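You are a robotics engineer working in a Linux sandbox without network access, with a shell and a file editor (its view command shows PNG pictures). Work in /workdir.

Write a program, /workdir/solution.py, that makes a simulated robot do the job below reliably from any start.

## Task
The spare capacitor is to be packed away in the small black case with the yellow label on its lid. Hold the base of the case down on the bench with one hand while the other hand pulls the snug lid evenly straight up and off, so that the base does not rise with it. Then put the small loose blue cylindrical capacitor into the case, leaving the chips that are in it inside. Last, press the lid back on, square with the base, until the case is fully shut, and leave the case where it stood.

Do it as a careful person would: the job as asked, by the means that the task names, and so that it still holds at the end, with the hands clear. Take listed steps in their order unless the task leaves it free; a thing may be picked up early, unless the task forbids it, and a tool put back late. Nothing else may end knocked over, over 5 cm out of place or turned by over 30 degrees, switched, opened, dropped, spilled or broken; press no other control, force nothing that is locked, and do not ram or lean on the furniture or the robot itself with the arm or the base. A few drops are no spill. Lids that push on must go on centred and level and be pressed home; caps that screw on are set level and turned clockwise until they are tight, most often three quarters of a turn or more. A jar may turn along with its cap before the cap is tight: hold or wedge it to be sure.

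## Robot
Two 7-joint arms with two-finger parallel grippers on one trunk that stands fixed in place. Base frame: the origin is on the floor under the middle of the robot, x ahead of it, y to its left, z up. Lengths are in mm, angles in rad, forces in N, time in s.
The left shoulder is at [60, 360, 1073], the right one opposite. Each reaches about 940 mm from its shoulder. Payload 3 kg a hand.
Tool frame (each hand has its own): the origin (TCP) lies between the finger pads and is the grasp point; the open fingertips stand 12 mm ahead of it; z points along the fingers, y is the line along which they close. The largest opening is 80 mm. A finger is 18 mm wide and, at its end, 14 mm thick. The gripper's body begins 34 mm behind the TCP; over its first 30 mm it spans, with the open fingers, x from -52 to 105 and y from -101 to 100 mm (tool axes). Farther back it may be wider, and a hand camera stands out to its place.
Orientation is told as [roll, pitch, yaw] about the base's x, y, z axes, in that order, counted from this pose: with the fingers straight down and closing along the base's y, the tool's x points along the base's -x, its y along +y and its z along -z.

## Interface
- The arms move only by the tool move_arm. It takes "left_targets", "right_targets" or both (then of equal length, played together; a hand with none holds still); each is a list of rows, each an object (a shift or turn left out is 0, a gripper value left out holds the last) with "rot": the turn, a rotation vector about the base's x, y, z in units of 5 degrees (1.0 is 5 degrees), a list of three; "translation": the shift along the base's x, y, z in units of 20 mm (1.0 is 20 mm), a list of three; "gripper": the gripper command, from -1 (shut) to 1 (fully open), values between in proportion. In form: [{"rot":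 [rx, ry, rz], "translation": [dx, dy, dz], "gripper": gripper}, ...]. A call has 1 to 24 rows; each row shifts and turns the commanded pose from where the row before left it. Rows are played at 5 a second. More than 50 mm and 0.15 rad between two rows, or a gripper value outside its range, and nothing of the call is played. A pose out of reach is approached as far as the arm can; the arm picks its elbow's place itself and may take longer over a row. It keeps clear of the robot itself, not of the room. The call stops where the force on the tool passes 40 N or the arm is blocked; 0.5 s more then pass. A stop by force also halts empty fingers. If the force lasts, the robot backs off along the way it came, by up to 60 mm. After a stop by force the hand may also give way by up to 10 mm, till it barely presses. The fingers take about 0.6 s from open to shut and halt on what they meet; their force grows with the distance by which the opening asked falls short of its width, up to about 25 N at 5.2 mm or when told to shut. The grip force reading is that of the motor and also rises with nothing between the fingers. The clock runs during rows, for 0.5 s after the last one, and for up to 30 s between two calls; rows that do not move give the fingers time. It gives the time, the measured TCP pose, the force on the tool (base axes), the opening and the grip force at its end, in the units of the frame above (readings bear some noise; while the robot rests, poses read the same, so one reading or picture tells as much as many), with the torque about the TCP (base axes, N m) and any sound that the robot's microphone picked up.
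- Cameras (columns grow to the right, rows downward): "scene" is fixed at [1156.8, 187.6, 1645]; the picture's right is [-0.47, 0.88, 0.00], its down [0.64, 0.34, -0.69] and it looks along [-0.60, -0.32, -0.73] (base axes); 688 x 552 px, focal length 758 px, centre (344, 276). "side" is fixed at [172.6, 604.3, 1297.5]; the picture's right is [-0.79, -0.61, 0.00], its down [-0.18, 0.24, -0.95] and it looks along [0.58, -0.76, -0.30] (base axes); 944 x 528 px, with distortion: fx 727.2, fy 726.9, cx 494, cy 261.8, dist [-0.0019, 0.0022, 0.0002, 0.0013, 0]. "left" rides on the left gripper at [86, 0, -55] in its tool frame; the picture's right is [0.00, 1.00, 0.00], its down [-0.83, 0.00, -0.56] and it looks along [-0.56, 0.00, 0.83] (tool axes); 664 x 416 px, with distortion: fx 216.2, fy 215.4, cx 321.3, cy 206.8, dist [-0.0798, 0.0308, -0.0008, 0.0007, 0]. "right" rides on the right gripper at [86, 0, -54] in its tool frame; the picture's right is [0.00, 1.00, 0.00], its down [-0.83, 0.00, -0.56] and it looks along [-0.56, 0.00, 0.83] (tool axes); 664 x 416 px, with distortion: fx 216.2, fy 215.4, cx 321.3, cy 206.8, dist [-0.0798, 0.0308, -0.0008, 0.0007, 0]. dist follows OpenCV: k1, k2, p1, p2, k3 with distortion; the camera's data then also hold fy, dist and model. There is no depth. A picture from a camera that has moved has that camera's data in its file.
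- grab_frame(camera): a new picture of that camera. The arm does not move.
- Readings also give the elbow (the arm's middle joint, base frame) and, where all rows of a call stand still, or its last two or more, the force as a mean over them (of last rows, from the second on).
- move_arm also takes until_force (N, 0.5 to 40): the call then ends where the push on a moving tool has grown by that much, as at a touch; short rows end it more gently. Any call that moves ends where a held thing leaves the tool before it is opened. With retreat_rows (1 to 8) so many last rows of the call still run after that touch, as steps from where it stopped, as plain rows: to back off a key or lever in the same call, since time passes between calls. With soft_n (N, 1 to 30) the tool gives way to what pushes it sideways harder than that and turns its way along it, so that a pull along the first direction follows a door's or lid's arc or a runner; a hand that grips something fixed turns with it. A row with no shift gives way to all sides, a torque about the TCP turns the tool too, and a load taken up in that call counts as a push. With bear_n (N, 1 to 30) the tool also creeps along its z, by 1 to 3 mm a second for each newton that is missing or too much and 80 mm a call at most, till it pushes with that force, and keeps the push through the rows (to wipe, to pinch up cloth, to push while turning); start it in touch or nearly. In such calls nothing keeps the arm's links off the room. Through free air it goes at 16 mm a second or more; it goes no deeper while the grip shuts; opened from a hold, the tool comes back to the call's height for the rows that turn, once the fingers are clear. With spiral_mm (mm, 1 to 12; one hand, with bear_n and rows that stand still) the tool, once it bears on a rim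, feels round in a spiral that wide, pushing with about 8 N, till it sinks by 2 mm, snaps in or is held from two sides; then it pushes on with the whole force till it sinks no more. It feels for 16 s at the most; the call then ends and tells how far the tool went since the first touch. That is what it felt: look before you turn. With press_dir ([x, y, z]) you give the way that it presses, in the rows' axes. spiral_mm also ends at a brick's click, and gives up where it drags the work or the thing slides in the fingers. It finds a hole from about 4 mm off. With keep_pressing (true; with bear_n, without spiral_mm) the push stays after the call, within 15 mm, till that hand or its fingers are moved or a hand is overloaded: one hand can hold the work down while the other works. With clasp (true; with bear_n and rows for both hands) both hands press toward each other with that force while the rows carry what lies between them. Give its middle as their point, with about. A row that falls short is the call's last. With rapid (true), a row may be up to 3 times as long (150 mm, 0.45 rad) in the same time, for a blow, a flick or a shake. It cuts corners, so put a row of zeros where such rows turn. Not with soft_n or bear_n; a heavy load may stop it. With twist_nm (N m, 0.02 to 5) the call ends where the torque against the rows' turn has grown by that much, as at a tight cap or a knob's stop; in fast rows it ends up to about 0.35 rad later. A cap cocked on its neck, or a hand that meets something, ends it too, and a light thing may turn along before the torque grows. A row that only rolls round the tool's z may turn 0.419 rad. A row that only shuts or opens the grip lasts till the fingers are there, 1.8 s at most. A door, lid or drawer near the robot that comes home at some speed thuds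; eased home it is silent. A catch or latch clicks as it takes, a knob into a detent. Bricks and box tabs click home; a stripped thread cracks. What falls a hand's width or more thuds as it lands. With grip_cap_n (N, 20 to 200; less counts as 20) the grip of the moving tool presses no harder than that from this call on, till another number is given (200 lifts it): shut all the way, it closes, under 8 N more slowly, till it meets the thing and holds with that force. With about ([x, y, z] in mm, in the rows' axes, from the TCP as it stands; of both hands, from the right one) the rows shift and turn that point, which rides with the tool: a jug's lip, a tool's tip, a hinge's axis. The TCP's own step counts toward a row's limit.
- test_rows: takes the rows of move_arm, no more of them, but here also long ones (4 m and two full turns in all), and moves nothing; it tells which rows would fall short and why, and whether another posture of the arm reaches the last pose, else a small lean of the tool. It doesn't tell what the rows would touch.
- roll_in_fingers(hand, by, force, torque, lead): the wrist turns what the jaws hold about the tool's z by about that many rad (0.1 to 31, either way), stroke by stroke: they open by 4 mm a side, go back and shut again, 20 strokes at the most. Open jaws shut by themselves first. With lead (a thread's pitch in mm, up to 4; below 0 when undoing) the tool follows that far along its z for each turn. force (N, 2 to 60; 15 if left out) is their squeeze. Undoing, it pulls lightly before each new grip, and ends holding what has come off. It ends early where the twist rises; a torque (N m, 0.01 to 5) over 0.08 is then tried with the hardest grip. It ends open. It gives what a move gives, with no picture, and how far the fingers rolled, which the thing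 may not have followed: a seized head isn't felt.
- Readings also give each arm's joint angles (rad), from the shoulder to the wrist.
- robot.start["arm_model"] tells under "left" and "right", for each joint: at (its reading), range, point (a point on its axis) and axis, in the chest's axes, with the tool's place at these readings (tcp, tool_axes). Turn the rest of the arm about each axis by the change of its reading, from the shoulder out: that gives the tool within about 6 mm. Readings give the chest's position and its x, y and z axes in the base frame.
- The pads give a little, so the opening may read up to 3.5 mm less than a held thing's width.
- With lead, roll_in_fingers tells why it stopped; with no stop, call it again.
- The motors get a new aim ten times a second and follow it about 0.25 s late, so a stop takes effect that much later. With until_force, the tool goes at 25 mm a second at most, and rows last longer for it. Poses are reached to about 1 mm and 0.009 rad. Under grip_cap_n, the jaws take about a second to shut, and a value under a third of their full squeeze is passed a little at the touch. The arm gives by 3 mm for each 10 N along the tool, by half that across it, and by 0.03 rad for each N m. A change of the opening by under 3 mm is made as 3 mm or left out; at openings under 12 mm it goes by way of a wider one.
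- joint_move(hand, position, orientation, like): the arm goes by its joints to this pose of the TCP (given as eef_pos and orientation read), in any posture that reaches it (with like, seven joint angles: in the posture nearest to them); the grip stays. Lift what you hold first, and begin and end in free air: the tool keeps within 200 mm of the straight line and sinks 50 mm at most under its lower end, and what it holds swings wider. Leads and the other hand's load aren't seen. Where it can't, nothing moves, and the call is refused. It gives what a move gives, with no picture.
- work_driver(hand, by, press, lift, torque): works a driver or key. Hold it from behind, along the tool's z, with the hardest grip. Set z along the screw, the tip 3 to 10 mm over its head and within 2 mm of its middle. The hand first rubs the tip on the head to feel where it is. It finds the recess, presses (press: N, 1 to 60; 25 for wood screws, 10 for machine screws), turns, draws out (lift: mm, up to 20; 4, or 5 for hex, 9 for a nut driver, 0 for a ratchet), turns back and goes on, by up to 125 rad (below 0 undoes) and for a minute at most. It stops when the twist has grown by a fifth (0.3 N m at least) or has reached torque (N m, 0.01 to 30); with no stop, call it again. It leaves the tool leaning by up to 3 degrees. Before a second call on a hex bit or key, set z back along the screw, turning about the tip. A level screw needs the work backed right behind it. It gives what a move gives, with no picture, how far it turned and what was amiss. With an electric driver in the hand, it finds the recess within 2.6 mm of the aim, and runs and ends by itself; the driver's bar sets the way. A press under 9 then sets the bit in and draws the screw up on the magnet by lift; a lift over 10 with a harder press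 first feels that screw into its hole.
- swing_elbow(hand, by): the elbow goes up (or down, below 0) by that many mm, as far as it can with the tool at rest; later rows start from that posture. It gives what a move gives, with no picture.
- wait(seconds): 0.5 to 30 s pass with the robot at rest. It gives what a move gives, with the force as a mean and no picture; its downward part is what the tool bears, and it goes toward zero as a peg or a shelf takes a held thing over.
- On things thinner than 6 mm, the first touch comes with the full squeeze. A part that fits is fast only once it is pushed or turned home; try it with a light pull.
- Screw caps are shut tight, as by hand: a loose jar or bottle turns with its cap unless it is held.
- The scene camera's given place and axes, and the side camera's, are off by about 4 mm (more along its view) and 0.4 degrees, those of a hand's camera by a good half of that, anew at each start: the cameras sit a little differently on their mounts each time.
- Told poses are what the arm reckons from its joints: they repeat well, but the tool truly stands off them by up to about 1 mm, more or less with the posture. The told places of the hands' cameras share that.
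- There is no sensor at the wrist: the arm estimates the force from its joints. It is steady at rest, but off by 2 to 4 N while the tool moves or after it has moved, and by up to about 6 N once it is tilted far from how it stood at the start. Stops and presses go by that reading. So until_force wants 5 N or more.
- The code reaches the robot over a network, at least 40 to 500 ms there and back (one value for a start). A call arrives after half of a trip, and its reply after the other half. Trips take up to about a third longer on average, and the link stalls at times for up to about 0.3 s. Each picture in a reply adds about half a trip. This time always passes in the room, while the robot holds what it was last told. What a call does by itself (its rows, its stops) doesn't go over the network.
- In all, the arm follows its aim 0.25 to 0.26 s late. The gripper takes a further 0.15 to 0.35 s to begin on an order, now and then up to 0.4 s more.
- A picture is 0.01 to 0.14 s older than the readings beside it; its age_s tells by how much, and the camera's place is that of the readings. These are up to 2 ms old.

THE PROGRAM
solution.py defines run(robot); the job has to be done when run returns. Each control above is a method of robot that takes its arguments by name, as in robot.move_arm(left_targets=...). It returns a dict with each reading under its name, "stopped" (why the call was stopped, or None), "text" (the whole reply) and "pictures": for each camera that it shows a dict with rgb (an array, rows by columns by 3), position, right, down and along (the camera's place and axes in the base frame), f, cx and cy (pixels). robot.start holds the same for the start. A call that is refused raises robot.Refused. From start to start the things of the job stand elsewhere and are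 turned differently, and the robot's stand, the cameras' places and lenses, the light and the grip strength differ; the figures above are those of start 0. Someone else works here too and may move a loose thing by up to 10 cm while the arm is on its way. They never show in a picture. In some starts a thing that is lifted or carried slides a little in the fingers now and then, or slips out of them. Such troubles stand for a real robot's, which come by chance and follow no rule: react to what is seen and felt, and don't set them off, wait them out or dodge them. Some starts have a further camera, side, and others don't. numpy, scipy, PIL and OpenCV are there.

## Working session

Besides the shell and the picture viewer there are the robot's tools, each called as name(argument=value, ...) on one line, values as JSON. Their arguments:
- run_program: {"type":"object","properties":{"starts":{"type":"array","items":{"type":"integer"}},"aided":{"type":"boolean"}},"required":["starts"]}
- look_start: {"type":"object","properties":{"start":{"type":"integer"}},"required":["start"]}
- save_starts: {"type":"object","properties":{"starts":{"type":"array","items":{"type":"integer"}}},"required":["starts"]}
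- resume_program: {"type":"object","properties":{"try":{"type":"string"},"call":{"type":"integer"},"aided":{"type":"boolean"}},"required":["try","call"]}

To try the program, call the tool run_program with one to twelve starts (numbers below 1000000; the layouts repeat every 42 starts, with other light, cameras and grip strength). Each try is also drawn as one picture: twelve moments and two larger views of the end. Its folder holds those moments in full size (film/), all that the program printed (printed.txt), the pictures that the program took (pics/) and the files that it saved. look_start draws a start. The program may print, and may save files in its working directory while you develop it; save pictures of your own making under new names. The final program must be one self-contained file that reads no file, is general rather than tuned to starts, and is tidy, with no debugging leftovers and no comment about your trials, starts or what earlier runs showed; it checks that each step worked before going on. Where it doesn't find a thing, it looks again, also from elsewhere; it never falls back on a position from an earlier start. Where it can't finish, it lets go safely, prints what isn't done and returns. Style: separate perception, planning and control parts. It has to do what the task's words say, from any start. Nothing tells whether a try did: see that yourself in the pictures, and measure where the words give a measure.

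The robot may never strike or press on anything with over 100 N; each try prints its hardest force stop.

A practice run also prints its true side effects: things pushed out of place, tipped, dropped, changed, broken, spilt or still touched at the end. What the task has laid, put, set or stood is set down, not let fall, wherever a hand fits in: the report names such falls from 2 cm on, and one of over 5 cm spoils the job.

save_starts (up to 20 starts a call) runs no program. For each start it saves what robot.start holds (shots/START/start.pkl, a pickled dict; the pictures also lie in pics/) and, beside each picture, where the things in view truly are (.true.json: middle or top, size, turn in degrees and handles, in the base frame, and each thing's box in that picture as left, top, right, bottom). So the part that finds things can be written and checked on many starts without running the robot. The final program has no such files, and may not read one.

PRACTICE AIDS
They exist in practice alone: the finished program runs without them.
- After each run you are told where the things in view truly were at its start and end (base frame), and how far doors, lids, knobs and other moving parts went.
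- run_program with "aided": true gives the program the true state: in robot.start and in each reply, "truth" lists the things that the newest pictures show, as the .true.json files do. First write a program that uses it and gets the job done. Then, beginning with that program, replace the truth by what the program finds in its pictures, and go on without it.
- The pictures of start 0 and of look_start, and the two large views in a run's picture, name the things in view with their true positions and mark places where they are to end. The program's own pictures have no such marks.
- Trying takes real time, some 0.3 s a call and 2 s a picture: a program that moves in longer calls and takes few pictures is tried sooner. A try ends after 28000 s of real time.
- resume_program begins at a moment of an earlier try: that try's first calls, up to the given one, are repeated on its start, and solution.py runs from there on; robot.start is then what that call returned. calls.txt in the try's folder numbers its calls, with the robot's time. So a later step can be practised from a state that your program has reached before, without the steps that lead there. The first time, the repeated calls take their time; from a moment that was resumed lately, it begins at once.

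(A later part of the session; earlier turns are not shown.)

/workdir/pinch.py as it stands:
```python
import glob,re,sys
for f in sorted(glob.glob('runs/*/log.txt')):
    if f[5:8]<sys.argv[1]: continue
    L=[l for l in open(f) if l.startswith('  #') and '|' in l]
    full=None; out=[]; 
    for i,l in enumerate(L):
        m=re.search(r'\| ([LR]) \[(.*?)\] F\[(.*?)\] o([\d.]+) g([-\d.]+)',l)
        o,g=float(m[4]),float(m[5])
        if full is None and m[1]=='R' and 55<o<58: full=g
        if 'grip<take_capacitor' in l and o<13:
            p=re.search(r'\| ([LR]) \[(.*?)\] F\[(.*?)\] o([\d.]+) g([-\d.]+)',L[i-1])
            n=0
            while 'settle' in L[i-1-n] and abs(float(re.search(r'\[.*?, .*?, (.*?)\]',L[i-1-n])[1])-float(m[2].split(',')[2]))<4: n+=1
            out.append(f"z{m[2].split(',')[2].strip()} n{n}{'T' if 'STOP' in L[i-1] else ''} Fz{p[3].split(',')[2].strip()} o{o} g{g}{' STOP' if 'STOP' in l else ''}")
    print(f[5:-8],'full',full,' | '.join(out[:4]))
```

run_program(starts=[53,100,101,102,103,104,105,106,107,108,109,110], aided=true)

```text
start 53: the program ran to its end; ended at 115 s after 100 calls; force stops 0; side effects: none; picture: runs/023_start53/film.png
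truly, at the start (base frame, mm): black chip case middle [728.0, 149.0, 870.0], turned 0.0 degrees; spare capacitor middle [681.0, -23.0, 855.0], turned 150.0 degrees; chip case lid middle [729.0, 149.0, 896.0], turned 0.0 degrees; pliers middle [913.0, 392.0, 858.0], turned -70.0 degrees; new relay middle [936.0, -103.0, 863.0], turned -96.0 degrees; preheater dial middle [911.0, 544.0, 874.0], turned to 0.0 degrees (shut 0.0, open 240.0)
truly, at the end (base frame, mm): black chip case middle [728.0, 148.0, 870.0], turned 0.0 degrees; chip case lid middle [728.0, 148.0, 896.0], turned 1.0 degrees; new relay middle [936.0, -103.0, 863.0], turned -96.0 degrees; new relay middle [956.0, -105.0, 863.0], turned -96.0 degrees; iron cord middle [976.0, 196.0, 856.0]; control board middle [965.0, -81.0, 869.0], turned -96.0 degrees; pliers middle [913.0, 392.0, 858.0], turned -70.0 degrees; lacquer brush middle [998.0, 78.0, 854.0], turned 2.0 degrees; flux brush middle [998.0, 98.0, 854.0], turned 2.0 degrees; cover flap middle [1022.0, -91.0, 880.0], turned to -0.0 degrees (shut 0.0, open 110.0); old relay middle [944.0, -203.0, 861.0], turned 15.0 degrees; small solder reel middle [1045.0, 35.0, 866.0], turned -90.0 degrees; preheater power key middle [920.0, 500.0, 876.0], slid to -0.0 (shut 0.0, open 2.0); silicone work mat middle [1018.0, -162.0, 857.0], turned -90.0 degrees; tip tinner tin middle [1080.0, -32.0, 871.0], turned -70.0 degrees; soldering iron middle [1101.0, 285.0, 891.0], turned -90.0 degrees
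truly, parts that move: preheater dial turns from 0 (shut) to 240 (open) degrees: 0 at the start, 0 to 0 on the way, 0 at the end; cover flap turns from 0 (shut) to 110 (open) degrees: -0 at the start, -0 to -0 on the way, -0 at the end; preheater power key slides from 0 (shut) to 2 (open) mm: -0 at the start, -0 to -0 on the way, -0 at the end
The capacitor is in the case, and the case is shut where it stood.

start 100: the program ran to its end; ended at 158 s after 123 calls; force stops 0; side effects: none; picture: runs/023_start100/film.png
truly, at the start (base frame, mm): black chip case middle [729.0, 149.0, 870.0], turned 0.0 degrees; spare capacitor middle [730.0, -108.0, 855.0], turned 170.0 degrees; chip case lid middle [729.0, 149.0, 896.0], turned 0.0 degrees
truly, at the end (base frame, mm): black chip case middle [729.0, 149.0, 870.0], turned 0.0 degrees; chip case lid middle [729.0, 149.0, 896.0], turned 0.0 degrees; new relay middle [936.0, -103.0, 863.0], turned -96.0 degrees; new relay middle [956.0, -105.0, 863.0], turned -96.0 degrees; iron cord middle [976.0, 196.0, 856.0]; control board middle [965.0, -81.0, 869.0], turned -96.0 degrees; pliers middle [913.0, 391.0, 858.0], turned -70.0 degrees; lacquer brush middle [998.0, 78.0, 854.0], turned 2.0 degrees; flux brush middle [998.0, 98.0, 854.0], turned 2.0 degrees; cover flap middle [1022.0, -92.0, 880.0], turned to -0.0 degrees (shut 0.0, open 110.0); small solder reel middle [1045.0, 35.0, 866.0], turned -90.0 degrees; silicone work mat middle [1018.0, -162.0, 857.0], turned -90.0 degrees; preheater power key middle [921.0, 500.0, 876.0], slid to -0.0 (shut 0.0, open 2.0); tip tinner tin middle [1080.0, -32.0, 871.0], turned -70.0 degrees; soldering iron middle [1101.0, 285.0, 891.0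], turned -90.0 degrees; module cover middle [1067.0, -98.0, 880.0], turned -97.0 degrees
truly, parts that move: cover flap turns from 0 (shut) to 110 (open) degrees: -0 at the start, -0 to -0 on the way, -0 at the end; preheater power key slides from 0 (shut) to 2 (open) mm: -0 at the start, -0 to -0 on the way, -0 at the end; preheater dial turns from 0 (shut) to 240 (open) degrees: 0 at the start, 0 to 0 on the way, 0 at the end
Trying again: a move was cut short: stopped in row 3 (right hand): the held thing left the tool; the commanded pose is now the measured one.
The capacitor is in the case, and the case is shut where it stood.

start 101: the program ran to its end; ended at 124 s after 101 calls; force stops 0; side effects: none; picture: runs/023_start101/film.png
truly, at the start (base frame, mm): black chip case middle [779.0, 99.0, 870.0], turned 0.0 degrees; spare capacitor middle [860.0, 46.0, 855.0], turned -119.0 degrees; chip case lid middle [779.0, 99.0, 896.0], turned 0.0 degrees
truly, at the end (base frame, mm): black chip case middle [779.0, 98.0, 870.0], turned 0.0 degrees; chip case lid middle [778.0, 98.0, 897.0], turned 0.0 degrees; iron cord middle [1026.0, 146.0, 856.0]; pliers middle [963.0, 341.0, 858.0], turned -70.0 degrees; new relay middle [986.0, -153.0, 863.0], turned -96.0 degrees; new relay middle [1006.0, -155.0, 863.0], turned -96.0 degrees; flux brush middle [1048.0, 48.0, 854.0], turned 2.0 degrees; control board middle [1015.0, -131.0, 869.0], turned -96.0 degrees; lacquer brush middle [1048.0, 28.0, 854.0], turned 2.0 degrees; old relay middle [994.0, -254.0, 861.0], turned 15.0 degrees; preheater power key middle [971.0, 450.0, 876.0], slid to -0.0 (shut 0.0, open 2.0); cover flap middle [1072.0, -142.0, 880.0], turned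 to -0.0 degrees (shut 0.0, open 110.0); soldering iron middle [1151.0, 235.0, 891.0], turned -90.0 degrees; old relay middle [1016.0, -252.0, 861.0], turned -135.0 degrees; small solder reel middle [1095.0, -15.0, 866.0], turned -90.0 degrees; preheater dial middle [961.0, 494.0, 874.0], turned to 0.0 degrees (shut 0.0, open 240.0)
truly, parts that move: cover flap turns from 0 (shut) to 110 (open) degrees: -0 at the start, -0 to -0 on the way, -0 at the end; preheater power key slides from 0 (shut) to 2 (open) mm: -0 at the start, -0 to -0 on the way, -0 at the end; preheater dial turns from 0 (shut) to 240 (open) degrees: 0 at the start, 0 to 0 on the way, 0 at the end
The capacitor is in the case, and the case is shut where it stood.

start 102: the program ran to its end; ended at 115 s after 100 calls; force stops 0; side effects: none; picture: runs/023_start102/film.png
truly, at the start (base frame, mm): black chip case middle [729.0, 49.0, 870.0], turned 0.0 degrees; spare capacitor middle [815.0, -226.0, 855.0], turned 126.0 degrees; chip case lid middle [729.0, 49.0, 896.0], turned 0.0 degrees
truly, at the end (base frame, mm): black chip case middle [729.0, 49.0, 870.0], turned 0.0 degrees; chip case lid middle [729.0, 49.0, 896.0], turned 0.0 degrees; new relay middle [936.0, -203.0, 863.0], turned -96.0 degrees; new relay middle [956.0, -205.0, 863.0], turned -96.0 degrees; iron cord middle [976.0, 96.0, 856.0]; control board middle [965.0, -181.0, 869.0], turned -96.0 degrees; pliers middle [913.0, 291.0, 858.0], turned -70.0 degrees; lacquer brush middle [998.0, -22.0, 854.0], turned 2.0 degrees; flux brush middle [998.0, -2.0, 854.0], turned 2.0 degrees; cover flap middle [1022.0, -192.0, 880.0], turned to -0.0 degrees (shut 0.0, open 110.0); old relay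 middle [944.0, -304.0, 861.0], turned 15.0 degrees; small solder reel middle [1045.0, -65.0, 866.0], turned -90.0 degrees; old relay middle [966.0, -302.0, 861.0], turned -135.0 degrees; silicone work mat middle [1018.0, -262.0, 857.0], turned -90.0 degrees; preheater power key middle [921.0, 400.0, 876.0], slid to -0.0 (shut 0.0, open 2.0); tip tinner tin middle [1080.0, -132.0, 871.0], turned -70.0 degrees
truly, parts that move: cover flap turns from 0 (shut) to 110 (open) degrees: -0 at the start, -0 to -0 on the way, -0 at the end; preheater dial turns from 0 (shut) to 240 (open) degrees: 0 at the start, 0 to 0 on the way, 0 at the end; preheater power key slides from 0 (shut) to 2 (open) mm: -0 at the start, -0 to -0 on the way, -0 at the end
The capacitor is in the case, and the case is shut where it stood.

start 103: the program ran to its end; ended at 110 s after 97 calls; force stops 0; side effects: none; picture: runs/023_start103/film.png
truly, at the start (base frame, mm): black chip case middle [729.0, 99.0, 870.0], turned 0.0 degrees; spare capacitor middle [777.0, 2.0, 855.0], turned 0.0 degrees; chip case lid middle [729.0, 99.0, 896.0], turned 0.0 degrees
truly, at the end (base frame, mm): black chip case middle [727.0, 99.0, 870.0], turned 0.0 degrees; chip case lid middle [727.0, 99.0, 896.0], turned 0.0 degrees; new relay middle [936.0, -153.0, 863.0], turned -96.0 degrees; new relay middle [956.0, -155.0, 863.0], turned -96.0 degrees; control board middle [965.0, -131.0, 869.0], turned -96.0 degrees; iron cord middle [976.0, 146.0, 856.0]; pliers middle [913.0, 341.0, 858.0], turned -70.0 degrees; lacquer brush middle [998.0, 28.0, 854.0], turned 2.0 degrees; flux brush middle [998.0, 48.0, 854.0], turned 2.0 degrees; cover flap middle [1022.0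, -142.0, 880.0], turned to -0.0 degrees (shut 0.0, open 110.0); small solder reel middle [1045.0, -15.0, 866.0], turned -90.0 degrees; silicone work mat middle [1018.0, -212.0, 857.0], turned -90.0 degrees; preheater power key middle [921.0, 450.0, 876.0], slid to -0.0 (shut 0.0, open 2.0); tip tinner tin middle [1080.0, -82.0, 871.0], turned -70.0 degrees; soldering iron middle [1101.0, 235.0, 891.0], turned -90.0 degrees; module cover middle [1067.0, -148.0, 880.0], turned -97.0 degrees
truly, parts that move: cover flap turns from 0 (shut) to 110 (open) degrees: -0 at the start, -0 to -0 on the way, -0 at the end; preheater power key slides from 0 (shut) to 2 (open) mm: -0 at the start, -0 to -0 on the way, -0 at the end; preheater dial turns from 0 (shut) to 240 (open) degrees: 0 at the start, 0 to 0 on the way, 0 at the end
The capacitor is in the case, and the case is shut where it stood.

start 104: the program ran to its end; ended at 112 s after 95 calls; force stops 0; side effects: none; picture: runs/023_start104/film.png
truly, at the start (base frame, mm): black chip case middle [779.0, 149.0, 870.0], turned 0.0 degrees; spare capacitor middle [698.0, 151.0, 855.0], turned 135.0 degrees
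truly, at the end (base frame, mm): black chip case middle [778.0, 149.0, 870.0], turned 0.0 degrees; chip case lid middle [778.0, 149.0, 896.0], turned 0.0 degrees; new relay middle [986.0, -103.0, 863.0], turned -96.0 degrees; new relay middle [1006.0, -105.0, 863.0], turned -96.0 degrees; iron cord middle [1026.0, 196.0, 856.0]; control board middle [1015.0, -81.0, 869.0], turned -96.0 degrees; pliers middle [963.0, 391.0, 858.0], turned -70.0 degrees; lacquer brush middle [1048.0, 78.0, 854.0], turned 2.0 degrees; flux brush middle [1048.0, 98.0, 854.0], turned 2.0 degrees; cover flap middle [1072.0, -92.0, 880.0], turned to -0.0 degrees (shut 0.0, open 110.0); small solder reel middle [1095.0, 35.0, 866.0], turned -90.0 degrees; preheater power key middle [971.0, 500.0, 876.0], slid to -0.0 (shut 0.0, open 2.0); silicone work mat middle [1068.0, -162.0, 857.0], turned -90.0 degrees; tip tinner tin middle [1130.0, -32.0, 871.0], turned -70.0 degrees; soldering iron middle [1151.0, 285.0, 891.0], turned -90.0 degrees; module cover middle [1117.0, -98.0, 880.0], turned -97.0 degrees
truly, parts that move: cover flap turns from 0 (shut) to 110 (open) degrees: -0 at the start, -0 to -0 on the way, -0 at the end; preheater dial turns from 0 (shut) to 240 (open) degrees: 0 at the start, 0 to 0 on the way, 0 at the end; preheater power key slides from 0 (shut) to 2 (open) mm: -0 at the start, -0 to -0 on the way, -0 at the end
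The capacitor is in the case, and the case is shut where it stood.

start 105: the program ran to its end; ended at 216 s after 178 calls; force stops 0; side effects: none; picture: runs/023_start105/film.png
truly, at the start (base frame, mm): black chip case middle [729.0, 99.0, 870.0], turned 0.0 degrees; spare capacitor middle [839.0, -119.0, 855.0], turned 11.0 degrees; chip case lid middle [729.0, 99.0, 896.0], turned 0.0 degrees; pliers middle [913.0, 341.0, 858.0], turned -70.0 degrees; new relay middle [936.0, -153.0, 863.0], turned -96.0 degrees; iron cord middle [976.0, 146.0, 856.0]; old relay middle [944.0, -254.0, 861.0], turned 15.0 degrees
truly, at the end (base frame, mm): black chip case middle [728.0, 99.0, 870.0], turned 0.0 degrees; chip case lid middle [728.0, 99.0, 896.0], turned 0.0 degrees; new relay middle [936.0, -153.0, 863.0], turned -96.0 degrees; new relay middle [956.0, -155.0, 863.0], turned -96.0 degrees; iron cord middle [976.0, 146.0, 856.0]; control board middle [965.0, -131.0, 869.0], turned -96.0 degrees; pliers middle [913.0, 341.0, 858.0], turned -70.0 degrees; lacquer brush middle [998.0, 28.0, 854.0], turned 2.0 degrees; flux brush middle [998.0, 48.0, 854.0], turned 2.0 degrees; cover flap middle [1022.0, -142.0, 880.0], turned to -0.0 degrees (shut 0.0, open 110.0); old relay middle [944.0, -254.0, 861.0], turned 15.0 degrees; small solder reel middle [1045.0, -15.0, 866.0], turned -90.0 degrees; old relay middle [966.0, -252.0, 861.0], turned -135.0 degrees; silicone work mat middle [1018.0, -212.0, 857.0], turned -90.0 degrees; preheater power key middle [921.0, 450.0, 876.0], slid to -0.0 (shut 0.0, open 2.0); tip tinner tin middle [1080.0, -82.0, 871.0], turned -70.0 degrees
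truly, parts that move: cover flap turns from 0 (shut) to 110 (open) degrees: -0 at the start, -0 to -0 on the way, -0 at the end; preheater power key slides from 0 (shut) to 2 (open) mm: -0 at the start, -0 to -0 on the way, -0 at the end; preheater dial turns from 0 (shut) to 240 (open) degrees: 0 at the start, 0 to 0 on the way, 0 at the end
Trying again: the capacitor is no longer where it was.
Trying again: a move was cut short: stopped in row 1 (right hand): the held thing left the tool; the commanded pose is now the measured one.
Trying again: a move was cut short: stopped in row 11 (right hand): the held thing left the tool; the commanded pose is now the measured one.
The capacitor is in the case, and the case is shut where it stood.

start 106: the program ran to its end; ended at 152 s after 120 calls; force stops 0; side effects: none; picture: runs/023_start106/film.png
truly, at the start (base frame, mm): black chip case middle [779.0, 99.0, 870.0], turned 0.0 degrees; spare capacitor middle [767.0, -127.0, 855.0], turned 91.0 degrees; chip case lid middle [779.0, 99.0, 896.0], turned 0.0 degrees
truly, at the end (base frame, mm): black chip case middle [778.0, 99.0, 870.0], turned 0.0 degrees; chip case lid middle [778.0, 99.0, 896.0], turned 0.0 degrees; new relay middle [986.0, -153.0, 863.0], turned -96.0 degrees; new relay middle [1006.0, -155.0, 863.0], turned -96.0 degrees; iron cord middle [1026.0, 146.0, 856.0]; control board middle [1015.0, -131.0, 869.0], turned -96.0 degrees; pliers middle [963.0, 341.0, 858.0], turned -70.0 degrees; lacquer brush middle [1048.0, 28.0, 854.0], turned 2.0 degrees; flux brush middle [1048.0, 48.0, 854.0], turned 2.0 degrees; cover flap middle [1072.0, -142.0, 880.0], turned to -0.0 degrees (shut 0.0, open 110.0);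 small solder reel middle [1095.0, -15.0, 866.0], turned -90.0 degrees; preheater power key middle [971.0, 450.0, 876.0], slid to -0.0 (shut 0.0, open 2.0); silicone work mat middle [1068.0, -212.0, 857.0], turned -90.0 degrees; tip tinner tin middle [1130.0, -82.0, 871.0], turned -70.0 degrees; soldering iron middle [1151.0, 235.0, 891.0], turned -90.0 degrees; module cover middle [1117.0, -148.0, 880.0], turned -97.0 degrees
truly, parts that move: cover flap turns from 0 (shut) to 110 (open) degrees: -0 at the start, -0 to -0 on the way, -0 at the end; preheater dial turns from 0 (shut) to 240 (open) degrees: 0 at the start, 0 to 0 on the way, 0 at the end; preheater power key slides from 0 (shut) to 2 (open) mm: -0 at the start, -0 to -0 on the way, -0 at the end
Trying again: the lid has slid in the fingers.
The capacitor is in the case, and the case is shut where it stood.

start 107: the program ran to its end; ended at 119 s after 101 calls; force stops 0; side effects: none; picture: runs/023_start107/film.png
truly, at the start (base frame, mm): black chip case middle [729.0, 99.0, 870.0], turned 0.0 degrees; spare capacitor middle [809.0, -45.0, 855.0], turned -151.0 degrees; chip case lid middle [729.0, 99.0, 896.0], turned 0.0 degrees
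truly, at the end (base frame, mm): black chip case middle [727.0, 100.0, 870.0], turned 0.0 degrees; chip case lid middle [727.0, 100.0, 896.0], turned 0.0 degrees; new relay middle [936.0, -153.0, 863.0], turned -96.0 degrees; new relay middle [956.0, -155.0, 863.0], turned -96.0 degrees; iron cord middle [976.0, 146.0, 856.0]; control board middle [965.0, -131.0, 869.0], turned -96.0 degrees; pliers middle [913.0, 341.0, 858.0], turned -70.0 degrees; lacquer brush middle [998.0, 28.0, 854.0], turned 2.0 degrees; flux brush middle [998.0, 48.0, 854.0], turned 2.0 degrees; cover flap middle [1022.0, -142.0, 880.0], turned to -0.0 degrees (shut 0.0, open 110.0); old relay middle [944.0, -254.0, 861.0], turned 15.0 degrees; small solder reel middle [1045.0, -15.0, 866.0], turned -90.0 degrees; old relay middle [966.0, -252.0, 861.0], turned -135.0 degrees; silicone work mat middle [1018.0, -212.0, 857.0], turned -90.0 degrees; tip tinner tin middle [1080.0, -82.0, 871.0], turned -70.0 degrees; soldering iron middle [1101.0, 235.0, 891.0], turned -90.0 degrees
truly, parts that move: cover flap turns from 0 (shut) to 110 (open) degrees: -0 at the start, -0 to -0 on the way, -0 at the end; preheater dial turns from 0 (shut) to 240 (open) degrees: 0 at the start, 0 to 0 on the way, 0 at the end; preheater power key slides from 0 (shut) to 2 (open) mm: -0 at the start, -0 to -0 on the way, -0 at the end
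The capacitor is in the case, and the case is shut where it stood.

start 108: the program ran to its end; ended at 151 s after 106 calls; force stops 0; side effects: none; picture: runs/023_start108/film.png
truly, at the start (base frame, mm): black chip case middle [829.0, 149.0, 870.0], turned 0.0 degrees; spare capacitor middle [832.0, -10.0, 855.0], turned 6.0 degrees; chip case lid middle [829.0, 149.0, 896.0], turned 0.0 degrees
truly, at the end (base frame, mm): black chip case middle [828.0, 149.0, 870.0], turned 0.0 degrees; chip case lid middle [828.0, 149.0, 896.0], turned 0.0 degrees; iron cord middle [1076.0, 196.0, 856.0]; new relay middle [1036.0, -103.0, 863.0], turned -96.0 degrees; pliers middle [1013.0, 391.0, 858.0], turned -70.0 degrees; new relay middle [1056.0, -105.0, 863.0], turned -96.0 degrees; control board middle [1065.0, -81.0, 869.0], turned -96.0 degrees; flux brush middle [1098.0, 98.0, 854.0], turned 2.0 degrees; lacquer brush middle [1098.0, 78.0, 854.0], turned 2.0 degrees; cover flap middle [1122.0, -92.0, 880.0], turned to -0.0 degrees (shut 0.0, open 110.0); small solder reel middle [1145.0, 35.0, 866.0], turned -90.0 degrees; soldering iron middle [1201.0, 285.0, 891.0], turned -90.0 degrees; silicone work mat middle [1118.0, -162.0, 857.0], turned -90.0 degrees; preheater dial middle [1011.0, 544.0, 874.0], turned to 0.0 degrees (shut 0.0, open 240.0); tip tinner tin middle [1180.0, -32.0, 871.0], turned -70.0 degrees; glass dish middle [1170.0, 395.0, 857.0], turned -90.0 degrees
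truly, parts that move: cover flap turns from 0 (shut) to 110 (open) degrees: -0 at the start, -0 to -0 on the way, -0 at the end; preheater power key slides from 0 (shut) to 2 (open) mm: -0 at the start, -0 to -0 on the way, -0 at the end; preheater dial turns from 0 (shut) to 240 (open) degrees: 0 at the start, 0 to 0 on the way, 0 at the end
The capacitor is in the case, and the case is shut where it stood.

start 109: the program ran to its end; ended at 122 s after 99 calls; force stops 0; side effects: none; picture: runs/023_start109/film.png
truly, at the start (base frame, mm): black chip case middle [779.0, 99.0, 870.0], turned 0.0 degrees; spare capacitor middle [745.0, -28.0, 855.0], turned -125.0 degrees; chip case lid middle [779.0, 99.0, 896.0], turned 0.0 degrees
truly, at the end (base frame, mm): black chip case middle [779.0, 99.0, 870.0], turned 0.0 degrees; chip case lid middle [779.0, 99.0, 896.0], turned 0.0 degrees; new relay middle [986.0, -153.0, 863.0], turned -96.0 degrees; new relay middle [1006.0, -155.0, 863.0], turned -96.0 degrees; iron cord middle [1026.0, 146.0, 856.0]; control board middle [1015.0, -131.0, 869.0], turned -96.0 degrees; pliers middle [963.0, 341.0, 858.0], turned -70.0 degrees; lacquer brush middle [1048.0, 28.0, 854.0], turned 2.0 degrees; flux brush middle [1048.0, 48.0, 854.0], turned 2.0 degrees; cover flap middle [1072.0, -142.0, 880.0], turned to -0.0 degrees (shut 0.0, open 110.0); small solder reel middle [1095.0, -15.0, 866.0], turned -90.0 degrees; silicone work mat middle [1068.0, -212.0, 857.0], turned -90.0 degrees; preheater power key middle [971.0, 450.0, 876.0], slid to -0.0 (shut 0.0, open 2.0); tip tinner tin middle [1130.0, -82.0, 871.0], turned -70.0 degrees; soldering iron middle [1151.0, 235.0, 891.0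], turned -90.0 degrees; module cover middle [1117.0, -148.0, 880.0], turned -97.0 degrees
truly, parts that move: cover flap turns from 0 (shut) to 110 (open) degrees: -0 at the start, -0 to -0 on the way, -0 at the end; preheater dial turns from 0 (shut) to 240 (open) degrees: 0 at the start, 0 to 0 on the way, 0 at the end; preheater power key slides from 0 (shut) to 2 (open) mm: -0 at the start, -0 to -0 on the way, -0 at the end
The capacitor is in the case, and the case is shut where it stood.

start 110: the program ran to its end; ended at 199 s after 150 calls; force stops 0; side effects: none; picture: runs/023_start110/film.png
truly, at the start (base frame, mm): black chip case middle [828.0, 99.0, 870.0], turned 0.0 degrees; spare capacitor middle [822.0, -243.0, 855.0], turned 53.0 degrees; chip case lid middle [829.0, 99.0, 896.0], turned 0.0 degrees
truly, at the end (base frame, mm): black chip case middle [829.0, 99.0, 870.0], turned 0.0 degrees; chip case lid middle [829.0, 99.0, 896.0], turned 0.0 degrees; new relay middle [1036.0, -153.0, 863.0], turned -96.0 degrees; iron cord middle [1076.0, 146.0, 856.0]; new relay middle [1056.0, -155.0, 863.0], turned -96.0 degrees; pliers middle [1013.0, 342.0, 858.0], turned -70.0 degrees; control board middle [1065.0, -131.0, 869.0], turned -96.0 degrees; lacquer brush middle [1098.0, 28.0, 854.0], turned 2.0 degrees; flux brush middle [1098.0, 48.0, 854.0], turned 2.0 degrees; cover flap middle [1122.0, -141.0, 880.0], turned to -0.0 degrees (shut 0.0, open 110.0); small solder reel middle [1145.0, -15.0, 866.0], turned -90.0 degrees; preheater power key middle [1020.0, 450.0, 876.0], slid to -0.0 (shut 0.0, open 2.0); soldering iron middle [1201.0, 235.0, 891.0], turned -90.0 degrees; silicone work mat middle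 [1118.0, -212.0, 857.0], turned -90.0 degrees; tip tinner tin middle [1180.0, -82.0, 871.0], turned -70.0 degrees; module cover middle [1167.0, -148.0, 880.0], turned -97.0 degrees
truly, parts that move: cover flap turns from 0 (shut) to 110 (open) degrees: -0 at the start, -0 to -0 on the way, -0 at the end; preheater dial turns from 0 (shut) to 240 (open) degrees: 0 at the start, 0 to 0 on the way, 0 at the end; preheater power key slides from 0 (shut) to 2 (open) mm: -0 at the start, -0 to -0 on the way, -0 at the end
Trying again: a move was cut short: stopped in row 18 (right hand): the held thing left the tool; the commanded pose is now the measured one.
The capacitor is in the case, and the case is shut where it stood.
```

```bash
cd /workdir; ls runs | tail -20; python3 pinch.py 023; wc -l src/*.py
```

```text
021_start37
021_start38
021_start39
022_start44
022_start53
022_start54
022_start56
022_start61
023_start100
023_start101
023_start102
023_start103
023_start104
023_start105
023_start106
023_start107
023_start108
023_start109
023_start110
023_start53
023_start100 full 39.1 
023_start101 full 28.0 
023_start102 full 20.4 
023_start103 full 28.1 
023_start104 full 29.1 
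023_start105 full 36.2 
023_start106 full 30.9 
023_start107 full 30.7 
023_start108 full 39.9 
023_start109 full 35.1 
023_start110 full 35.0 
023_start53 full 20.1 
  126 src/a_head.py
  501 src/b_see.py
  286 src/c_plan.py
  629 src/d_control.py
   71 src/z_dev.py
 1613 total
```

```bash
cd /workdir; cat src/a_head.py src/c_plan.py
```

```text
"""Pack the spare capacitor into the black chip case.

The right hand holds the base down while the left hand pulls the lid off. The
right hand then fetches the capacitor, and the left presses the lid home again.
Lengths are in mm, angles in rad, forces in N.
"""
from collections import namedtuple

import cv2
import numpy as np
from scipy.spatial.transform import Rotation

# The things. The case's frame stands on the bench under its middle, with x
# across the case and y along it. The lid's frame is the same while it is on.
BASE_SIZE = np.array([57.0, 98.0, 40.0])
LID_SIZE = np.array([58.0, 99.0, 12.0])
LABEL_SIZE = np.array([41.0, 18.4])
LABEL_OFFSET = 21.6
WALL = 3.0
FOAM_TOP = 28.0
CHIP_TOP = 32.0
CAN_RADIUS = 5.0
CAN_LENGTH = 16.0
LEAD_LENGTH = 14.0
CASE_HEIGHT = BASE_SIZE[2] + LID_SIZE[2]

HANDS = ("left", "right")
SHOULDER = {"left": np.array([60.0, 360.0, 1073.0]), "right": np.array([60.0, -360.0, 1073.0])}
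ARM_LENGTH = 950.0
UP = np.array([0.0, 0.0, 1.0])


class Failure(Exception):
    """A step could not be done."""


# =============================================================================
# Geometry
# =============================================================================

class Pose:
    """A place p and axes R (as columns)."""

    def __init__(self, p, R=np.eye(3)):
        self.p = np.array(p, float)
        self.R = np.array(R, float)

    def __matmul__(self, other):
        return Pose(self.p + self.R @ other.p, self.R @ other.R)

    def inverse(self):
        return Pose(-self.p @ self.R, self.R.T)

    def apply(self, points):
        return np.asarray(points) @ self.R.T + self.p

    def local(self, points):
        return (np.asarray(points) - self.p) @ self.R

    def shifted(self, shift):
        return Pose(self.p + shift, self.R)

    def raised(self, height):
        return self.shifted(height * UP)

    @property
    def yaw(self):
        return np.arctan2(self.R[1, 0], self.R[0, 0])

    @property
    def tilt(self):
        return np.arccos(np.clip(self.R[2, 2], -1, 1))


def turn(vector):
    return Rotation.from_rotvec(vector).as_matrix()


def turn_between(start, end):
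    return Rotation.from_matrix(end @ start.T).as_rotvec()


def flat_pose(p, yaw):
    return Pose(p, turn(yaw * UP))


def wrap(angle, period=2 * np.pi):
    return (angle + period / 2) % period - period / 2


def apart(one, other):
    """How far the ends of the case move between two poses, roughly."""
    return norm(one.p - other.p) + LID_SIZE[1] / 2 * norm(turn_between(one.R, other.R))


def norm(vectors):
    return np.linalg.norm(vectors, axis=-1)


def grid(*axes):
    return np.stack(np.meshgrid(*axes, indexing="ij"), -1).reshape(-1, len(axes))


class Box(namedtuple("Box", "size bottom")):
    """A box over the origin of its frame."""

    @property
    def centre(self):
        return (self.bottom + self.size[2] / 2) * UP

    @property
    def corners(self):
        return self.centre + grid([-0.5, 0.5], [-0.5, 0.5], [-0.5, 0.5]) * self.size

    def distance(self, pose, points):
        """The signed distance of points from the box at a pose."""
        beyond = np.abs(pose.local(points) - self.centre) - self.size / 2
        return norm(np.maximum(beyond, 0)) + np.minimum(beyond.max(-1), 0)


BASE = Box(BASE_SIZE, 0.0)
LID = Box(LID_SIZE, BASE_SIZE[2])

# The can's place (a radius above the bench), the yaw of its axis, the side of its
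# leads (as votes for or against that way), and whether it stands on end.
Capacitor = namedtuple("Capacitor", "centre yaw leads upright")
# =============================================================================
# Planning
# =============================================================================

WRIST_BACK, WRIST_ASIDE = 207.0, 88.0
EASY_STRETCH, HOLD_STRETCH, FULL_STRETCH = 700.0, 713.5, 716.5
LAST_JOINT_RANGE = (-3.45, 1.88)
SPIN_MIDDLE = {"left": np.radians(-65), "right": np.radians(65)}
FINGERS_DOWN = np.diag([-1.0, 1.0, -1.0])
WIDE_OPEN = 80.0
PICK_OPENING = 24.0
PINCH_OPENINGS = (7.5, 4.0, 0.0)
RELEASE_OPENING = 17.0
TIP_CLEARANCE = 0.9
CARRY_GAP = 7.0


# ---- The hands and their reach ----

def hand_axes(heading, pitch, roll=0.0):
    """Tool axes with the camera's side toward heading and raised by pitch."""
    angles = np.stack(np.broadcast_arrays(heading, roll, -np.asarray(pitch)), -1)
    return Rotation.from_euler("ZXY", angles).as_matrix() @ np.diag([1.0, -1.0, -1.0])


def finger_points(opening):
    points = []
    for z, half_width, thickness in ((12, 9, 14.5), (-6, 9, 16), (-20, 10, 22), (-34, 11, 27)):
        inner, outer = opening / 2, opening / 2 + thickness
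        points.append(grid([-half_width, 0, half_width], [-outer, -inner, inner, outer], [z]))
    return np.concatenate(points)


def palm_points():
    across = np.linspace(-101, 101, 13)
    camera = [(97, -49), (110, -68), (89, -82), (76, -62), (55, -78)]
    ring = np.linspace(0, 2 * np.pi, 12, endpoint=False)
    return np.concatenate([
        grid([-21, 0, 21], across, [-34]),
        grid([-28, 28], across, [-70, -105]),
        grid([-52], [-17, 0, 17], [-45, -81]),
        [(x, y, z) for x, z in camera for y in (-13, 13)],
        [(50 * np.cos(a), 50 * np.sin(a), z) for a in ring for z in (-110, -165)],
    ])


PALM = palm_points()


def lowest(pose, points):
    return pose.apply(points)[:, 2].min()


def stretch(hand, p, R):
    """The shortest distance from the shoulder to the wrist for a tool pose."""
    z = R[..., 2]
    arm = p - WRIST_BACK * z - SHOULDER[hand]
    along = (arm * z).sum(-1)
    return np.hypot(along, norm(arm - along[..., None] * z) - WRIST_ASIDE)


def in_reach(hand, p, R, limit=FULL_STRETCH):
    """Whether the arm is long enough for a tool pose, and its last joint turns far enough."""
    arm = p - SHOULDER[hand]
    angle = np.arctan2(-(arm * R[..., 1]).sum(-1), -(arm * R[..., 0]).sum(-1))
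    angle = -angle if hand == "right" else angle
    low, high = LAST_JOINT_RANGE
    return ((angle - low) % (2 * np.pi) <= high - low) & (stretch(hand, p, R) <= limit)


def lean_and_spin(hand, R):
    """Split tool axes into a lean and a spin, unwound as the wrist allows."""
    axis = np.cross(-UP, R[:, 2])
    lean = axis / max(norm(axis), 1e-9) * np.arctan2(norm(axis), -R[2, 2])
    spin = Pose(np.zeros(3), turn(-lean) @ R @ FINGERS_DOWN).yaw
    return lean, SPIN_MIDDLE[hand] + wrap(spin - SPIN_MIDDLE[hand])


def blend(hand, start, end, step):
    """Poses from start to end, at most step mm and a row's turn apart."""
    lean0, spin0 = lean_and_spin(hand, start.R)
    lean1, spin1 = lean_and_spin(hand, end.R)
    angle = norm(lean1 - lean0) + abs(spin1 - spin0)
    count = int(np.ceil(max(norm(end.p - start.p) / step, angle / 0.135, 1)))
    return [Pose(start.p + t * (end.p - start.p),
                 turn(lean0 + t * (lean1 - lean0)) @ turn((spin0 + t * (spin1 - spin0)) * UP) @ FINGERS_DOWN)
            for t in np.arange(1, count + 1) / count]


def arch(start, end, level):
    """A way from start to end that crosses at this height or above."""
    return [pose.raised(excess(level, pose.p[2])) for pose in (start, end)] + [end]


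def excess(value, limit):
    return np.maximum(value - limit, 0)


# ---- Grips on the case, in its frame ----

def lid_grip(pitch, heading=np.pi / 2, along=2.0):
    """A grip across the lid in which the fingertips stay just above its lower edge."""
    hand = Pose([0, along, 0], hand_axes(heading, pitch))
    return hand.raised(LID.bottom + 1.0 - lowest(hand, finger_points(WIDE_OPEN)))


# The hands lean away from each other, so that both fit on the case at once.
LID_GRIP = lid_grip(np.radians(-40))
BASE_GRIP = Pose([0, -46, 26], hand_axes(np.pi / 2, np.radians(50)))
RIGHT_WATCHING = BASE_GRIP.shifted([0, -40, 20])
RIGHT_ABOVE = BASE_GRIP.shifted([0, -80, 100])
RIGHT_ASIDE = BASE_GRIP.shifted([0, -170, 110])
LEFT_ABOVE = LID_GRIP.shifted([0, 60, 100])


def grip_depth(lid_in_hand):
    """How far the fingertips reach down the sides of the lid."""
    return CASE_HEIGHT - lowest(lid_in_hand.inverse(), finger_points(WIDE_OPEN))


def plan_lid_pick(lid, base, home):
    """A grip on the loose lid that can also press it on and slide the case home; or None."""
    fingers = finger_points(WIDE_OPEN)
    best, least = None, np.inf
    for side, lean, along in grid([1, -1], np.arange(-20, 51, 5), np.arange(-28, 29, 7)):
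        grip = lid_grip(-side * np.radians(lean), side * np.pi / 2, along)
        pick, press, last = lid @ grip, base @ grip, home @ grip
        gap = BASE.distance(base, pick.apply(np.concatenate([fingers, PALM]))).min()
        cost = ((lean - 30) / 20) ** 2 + (along / 12) ** 2 + 3 * (side < 0) + (excess(8, gap) / 3) ** 2
        clear = gap > 0.5 and lowest(pick, fingers) > base.p[2] - 1 and lowest(pick, PALM) > base.p[2] + 6
        if cost < least and clear and all(in_reach("left", pose.p, pose.R) for pose in (pick, press, last)):
            best, least = grip, cost
    return best


def plan_lid_rest(lid, lid_in_hand, bench):
    """The hand's pose that sets the lid on the bench, one end first if the palm needs the room."""
    for slope in np.radians(np.arange(0, 16)):
        rest = flat_pose(lid.p, lid.yaw) @ Pose(np.zeros(3), turn([slope, 0, 0]))
        rest = rest.raised(bench - lowest(rest, LID.corners))
        if lowest(rest @ lid_in_hand.inverse(), PALM) > bench + 6:
            break
    return rest @ lid_in_hand.inverse()


# ---- The capacitor ----

def pinch_point(pitch):
    """Where the can's middle comes to lie between pads that are just clear of the bench."""
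    slope = abs(pitch)
    height = CAN_RADIUS - TIP_CLEARANCE
    ahead = min(height / max(np.tan(slope), 1e-6), 18 * np.cos(slope))
    middle = (ahead - height * np.tan(slope)) / 2
    side = -1.0 if pitch >= 0 else 1.0
    level = np.array([np.cos(pitch), 0, np.sin(pitch)])
    up = np.array([np.sin(pitch), 0, -np.cos(pitch)])
    return np.array([9 * side, 0, 12]) - side * middle * level + height * up


def can_underside(pitch):
    """Points on the underside of the held can and its leads, in the tool's frame."""
    level = np.array([np.cos(pitch), 0, np.sin(pitch)])
    up = np.array([np.sin(pitch), 0, -np.cos(pitch)])
    ends = np.array([-1, 1])[:, None] * level
    return pinch_point(pitch) + np.concatenate([
        ends * CAN_LENGTH / 2 - CAN_RADIUS * up, ends * (CAN_LENGTH / 2 + LEAD_LENGTH) - 2.5 * up])


def plan_release(hand, base, bed, pitch):
    """The best (cost, tool pose) that lays a can, picked at this pitch, on the bed.

    bed is the place along the base where the foam is free. The can is to lie
    across the base, let go from as low as the chips allow.
    """
    side, skew, nod, roll = grid([0, np.pi], np.radians(np.arange(-24, 25, 6)),
                                 np.radians(np.arange(-20, 21, 5)), np.radians(np.arange(-12, 13, 4))).T
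    R = hand_axes(base.yaw + side + skew, pitch + nod, roll)
    centre = pinch_point(pitch)

    def drop(points):
        return -(R[:, 2] @ (points - centre).T).min(1)

    can_drop = drop(can_underside(pitch))
    height = np.maximum.reduce([FOAM_TOP + 1.0 + can_drop,
                                CHIP_TOP + 2.0 + drop(finger_points(RELEASE_OPENING)),
                                BASE_SIZE[2] + 4.0 + drop(PALM[np.abs(PALM[:, 0]) < 60]),
                                20.0 + drop(PALM)])
    p = base.apply([0, bed, 0]) + height[:, None] * UP - R @ centre
    fall = height - can_drop - FOAM_TOP
    cost = ((fall / 5) ** 2 + (skew / np.radians(16)) ** 2 + (nod / np.radians(12)) ** 2
            + (roll / np.radians(8)) ** 2 + (excess(stretch(hand, p, R), EASY_STRETCH) / 10) ** 2)
    cost[(fall > 12) | ~in_reach(hand, p, R)] = np.inf
    best = cost.argmin()
    return cost[best], Pose(p[best], R[best])


Pick = namedtuple("Pick", "cost hand pose pitch")


def plan_picks(hand, capacitor, base, bed=0.0, lid=None):
    """Ways to take the capacitor from the bench and lay it in the base, best first.

    The jaws close across the can, or up to some skew off that where the arm's
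    reach, the base or the loose lid asks for it; round an upright can, any way.
    """
    pitches = np.radians(np.arange(-25, 46, 5))
    skews = np.radians([0, -7, 7, -14, 14, -21, 21, -28, 28, -36, 36, -45, 45])
    side, skew, index, roll = grid([0, np.pi], skews, np.arange(len(pitches)),
                                   np.radians([0, -2.5, 2.5, -5, 5])).T
    index = index.astype(int)
    pitch = pitches[index]
    heading, skew = (2 * skew, 0.0) if capacitor.upright else (capacitor.yaw + skew, skew)
    R = hand_axes(heading + side, pitch, roll)
    fingers = finger_points(PICK_OPENING)
    centres = np.array([pinch_point(angle) for angle in pitches])[index]
    p = capacitor.centre - np.einsum("nij,nj->ni", R, centres)
    p[:, 2] = capacitor.centre[2] - CAN_RADIUS + TIP_CLEARANCE - (R[:, 2] @ fingers.T).min(1)
    release = np.array([plan_release(hand, base, bed, angle)[0] for angle in pitches])
    cost = ((skew / np.radians(14)) ** 2 + (pitch / np.radians(18)) ** 2 + (roll / np.radians(3)) ** 2
            + excess(-pitch, 0) + (excess(stretch(hand, p, R), EASY_STRETCH) / 12) ** 2 + release[index])
    usable = np.flatnonzero(in_reach(hand, p, R) & np.isfinite(cost))
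    points = p[usable, None] + np.concatenate([fingers, PALM]) @ R[usable].transpose(0, 2, 1)
    gap = BASE.distance(base, points).min(-1)
    if lid:
        gap = np.minimum(gap, LID.distance(lid, points).min(-1))
    cost[usable] += (excess(11, gap) / 4) ** 2
    usable = usable[gap > 3]
    return [Pick(cost[i], hand, Pose(p[i], R[i]), pitch[i]) for i in usable[np.argsort(cost[usable])]]


def plan_carry(pick, release, base, lid):
    """A way for the held can that stays low over the bench and rises only to pass the base or the lid."""
    points = np.concatenate([finger_points(RELEASE_OPENING), PALM, can_underside(pick.pitch)])
    poses = [pick.pose] + blend(pick.hand, pick.pose, release.raised(pick.pose.p[2] - release.p[2]), 18.0)
    placed = np.array([pose.apply(points) for pose in poses])
    floor = np.full(placed.shape[:2], base.p[2])
    for box, pose in ((BASE, base), (LID, lid)):
        if pose:
            near = (np.abs(pose.local(placed)[..., :2]) < box.size[:2] / 2 + 26).all(-1)
            floor[near] = np.maximum(floor[near], pose.apply(box.corners)[:, 2].max())
    lifts = np.maximum.accumulate((floor + CARRY_GAP - placed[..., 2]).max(1))
    return [pose.raised(lift) for pose, lift in zip(poses, lifts)]


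# ---- Where to work ----

def can_hold(spot):
    grips = {"left": spot @ LID_GRIP, "right": spot @ BASE_GRIP}
    return all(in_reach(hand, grip.p, grip.R, HOLD_STRETCH) for hand, grip in grips.items())


def can_slide(case, spot, capacitor, ground):
    """Whether the case stays on bare bench, and off the capacitor, on its way to a spot."""
    way = [flat_pose(case.p + t * (spot.p - case.p), case.yaw + t * wrap(spot.yaw - case.yaw))
           for t in np.linspace(0, 1, 9)]
    if capacitor:
        gaps = [BASE.distance(pose, capacitor.centre) for pose in way]
        if min(gaps) < min(gaps[0], CAN_LENGTH / 2 + LEAD_LENGTH + 5) - 0.1:
            return False
    sole = grid(np.linspace(-0.5, 0.5, 7), np.linspace(-0.5, 0.5, 11), [0]) * (BASE_SIZE + 8)
    swept = np.concatenate([pose.apply(sole) for pose in way])
    fresh = swept[BASE.distance(case, swept) > 12]
    return len(fresh) == 0 or ground.bare(fresh).mean() > 0.93


def plan_work_spot(case, capacitor, ground):
    """Where to work on the case: where it stands, unless reach or the capacitor asks for a slide."""
    moves = grid(np.arange(-64, 41, 2.0), np.arange(-160, 161, 8.0), np.radians(np.arange(-40, 41, 10)))
    efforts = norm(moves[:, :2]) / 8 + 30 * np.abs(moves[:, 2]) + 6 * moves.any(1)
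    best, least, tried = None, np.inf, []
    for i in np.argsort(efforts):
        if efforts[i] >= least or len(tried) > 80:
            break
        spot = flat_pose(case.p + [*moves[i, :2], 0], case.yaw + moves[i, 2])
        mark = moves[i] * [1, 1, 60]
        if (tried and norm(np.array(tried) - mark).min() < 12) or not can_hold(spot):
            continue
        if can_slide(case, spot, capacitor, ground):
            tried.append(mark)
            picks = plan_picks("right", capacitor, spot) if capacitor else []
            cost = efforts[i] + (picks[0].cost if picks else 100 * bool(capacitor))
            if cost < least:
                best, least = spot, cost
    if best is None:
        raise Failure("both hands cannot reach the case")
    return best
```

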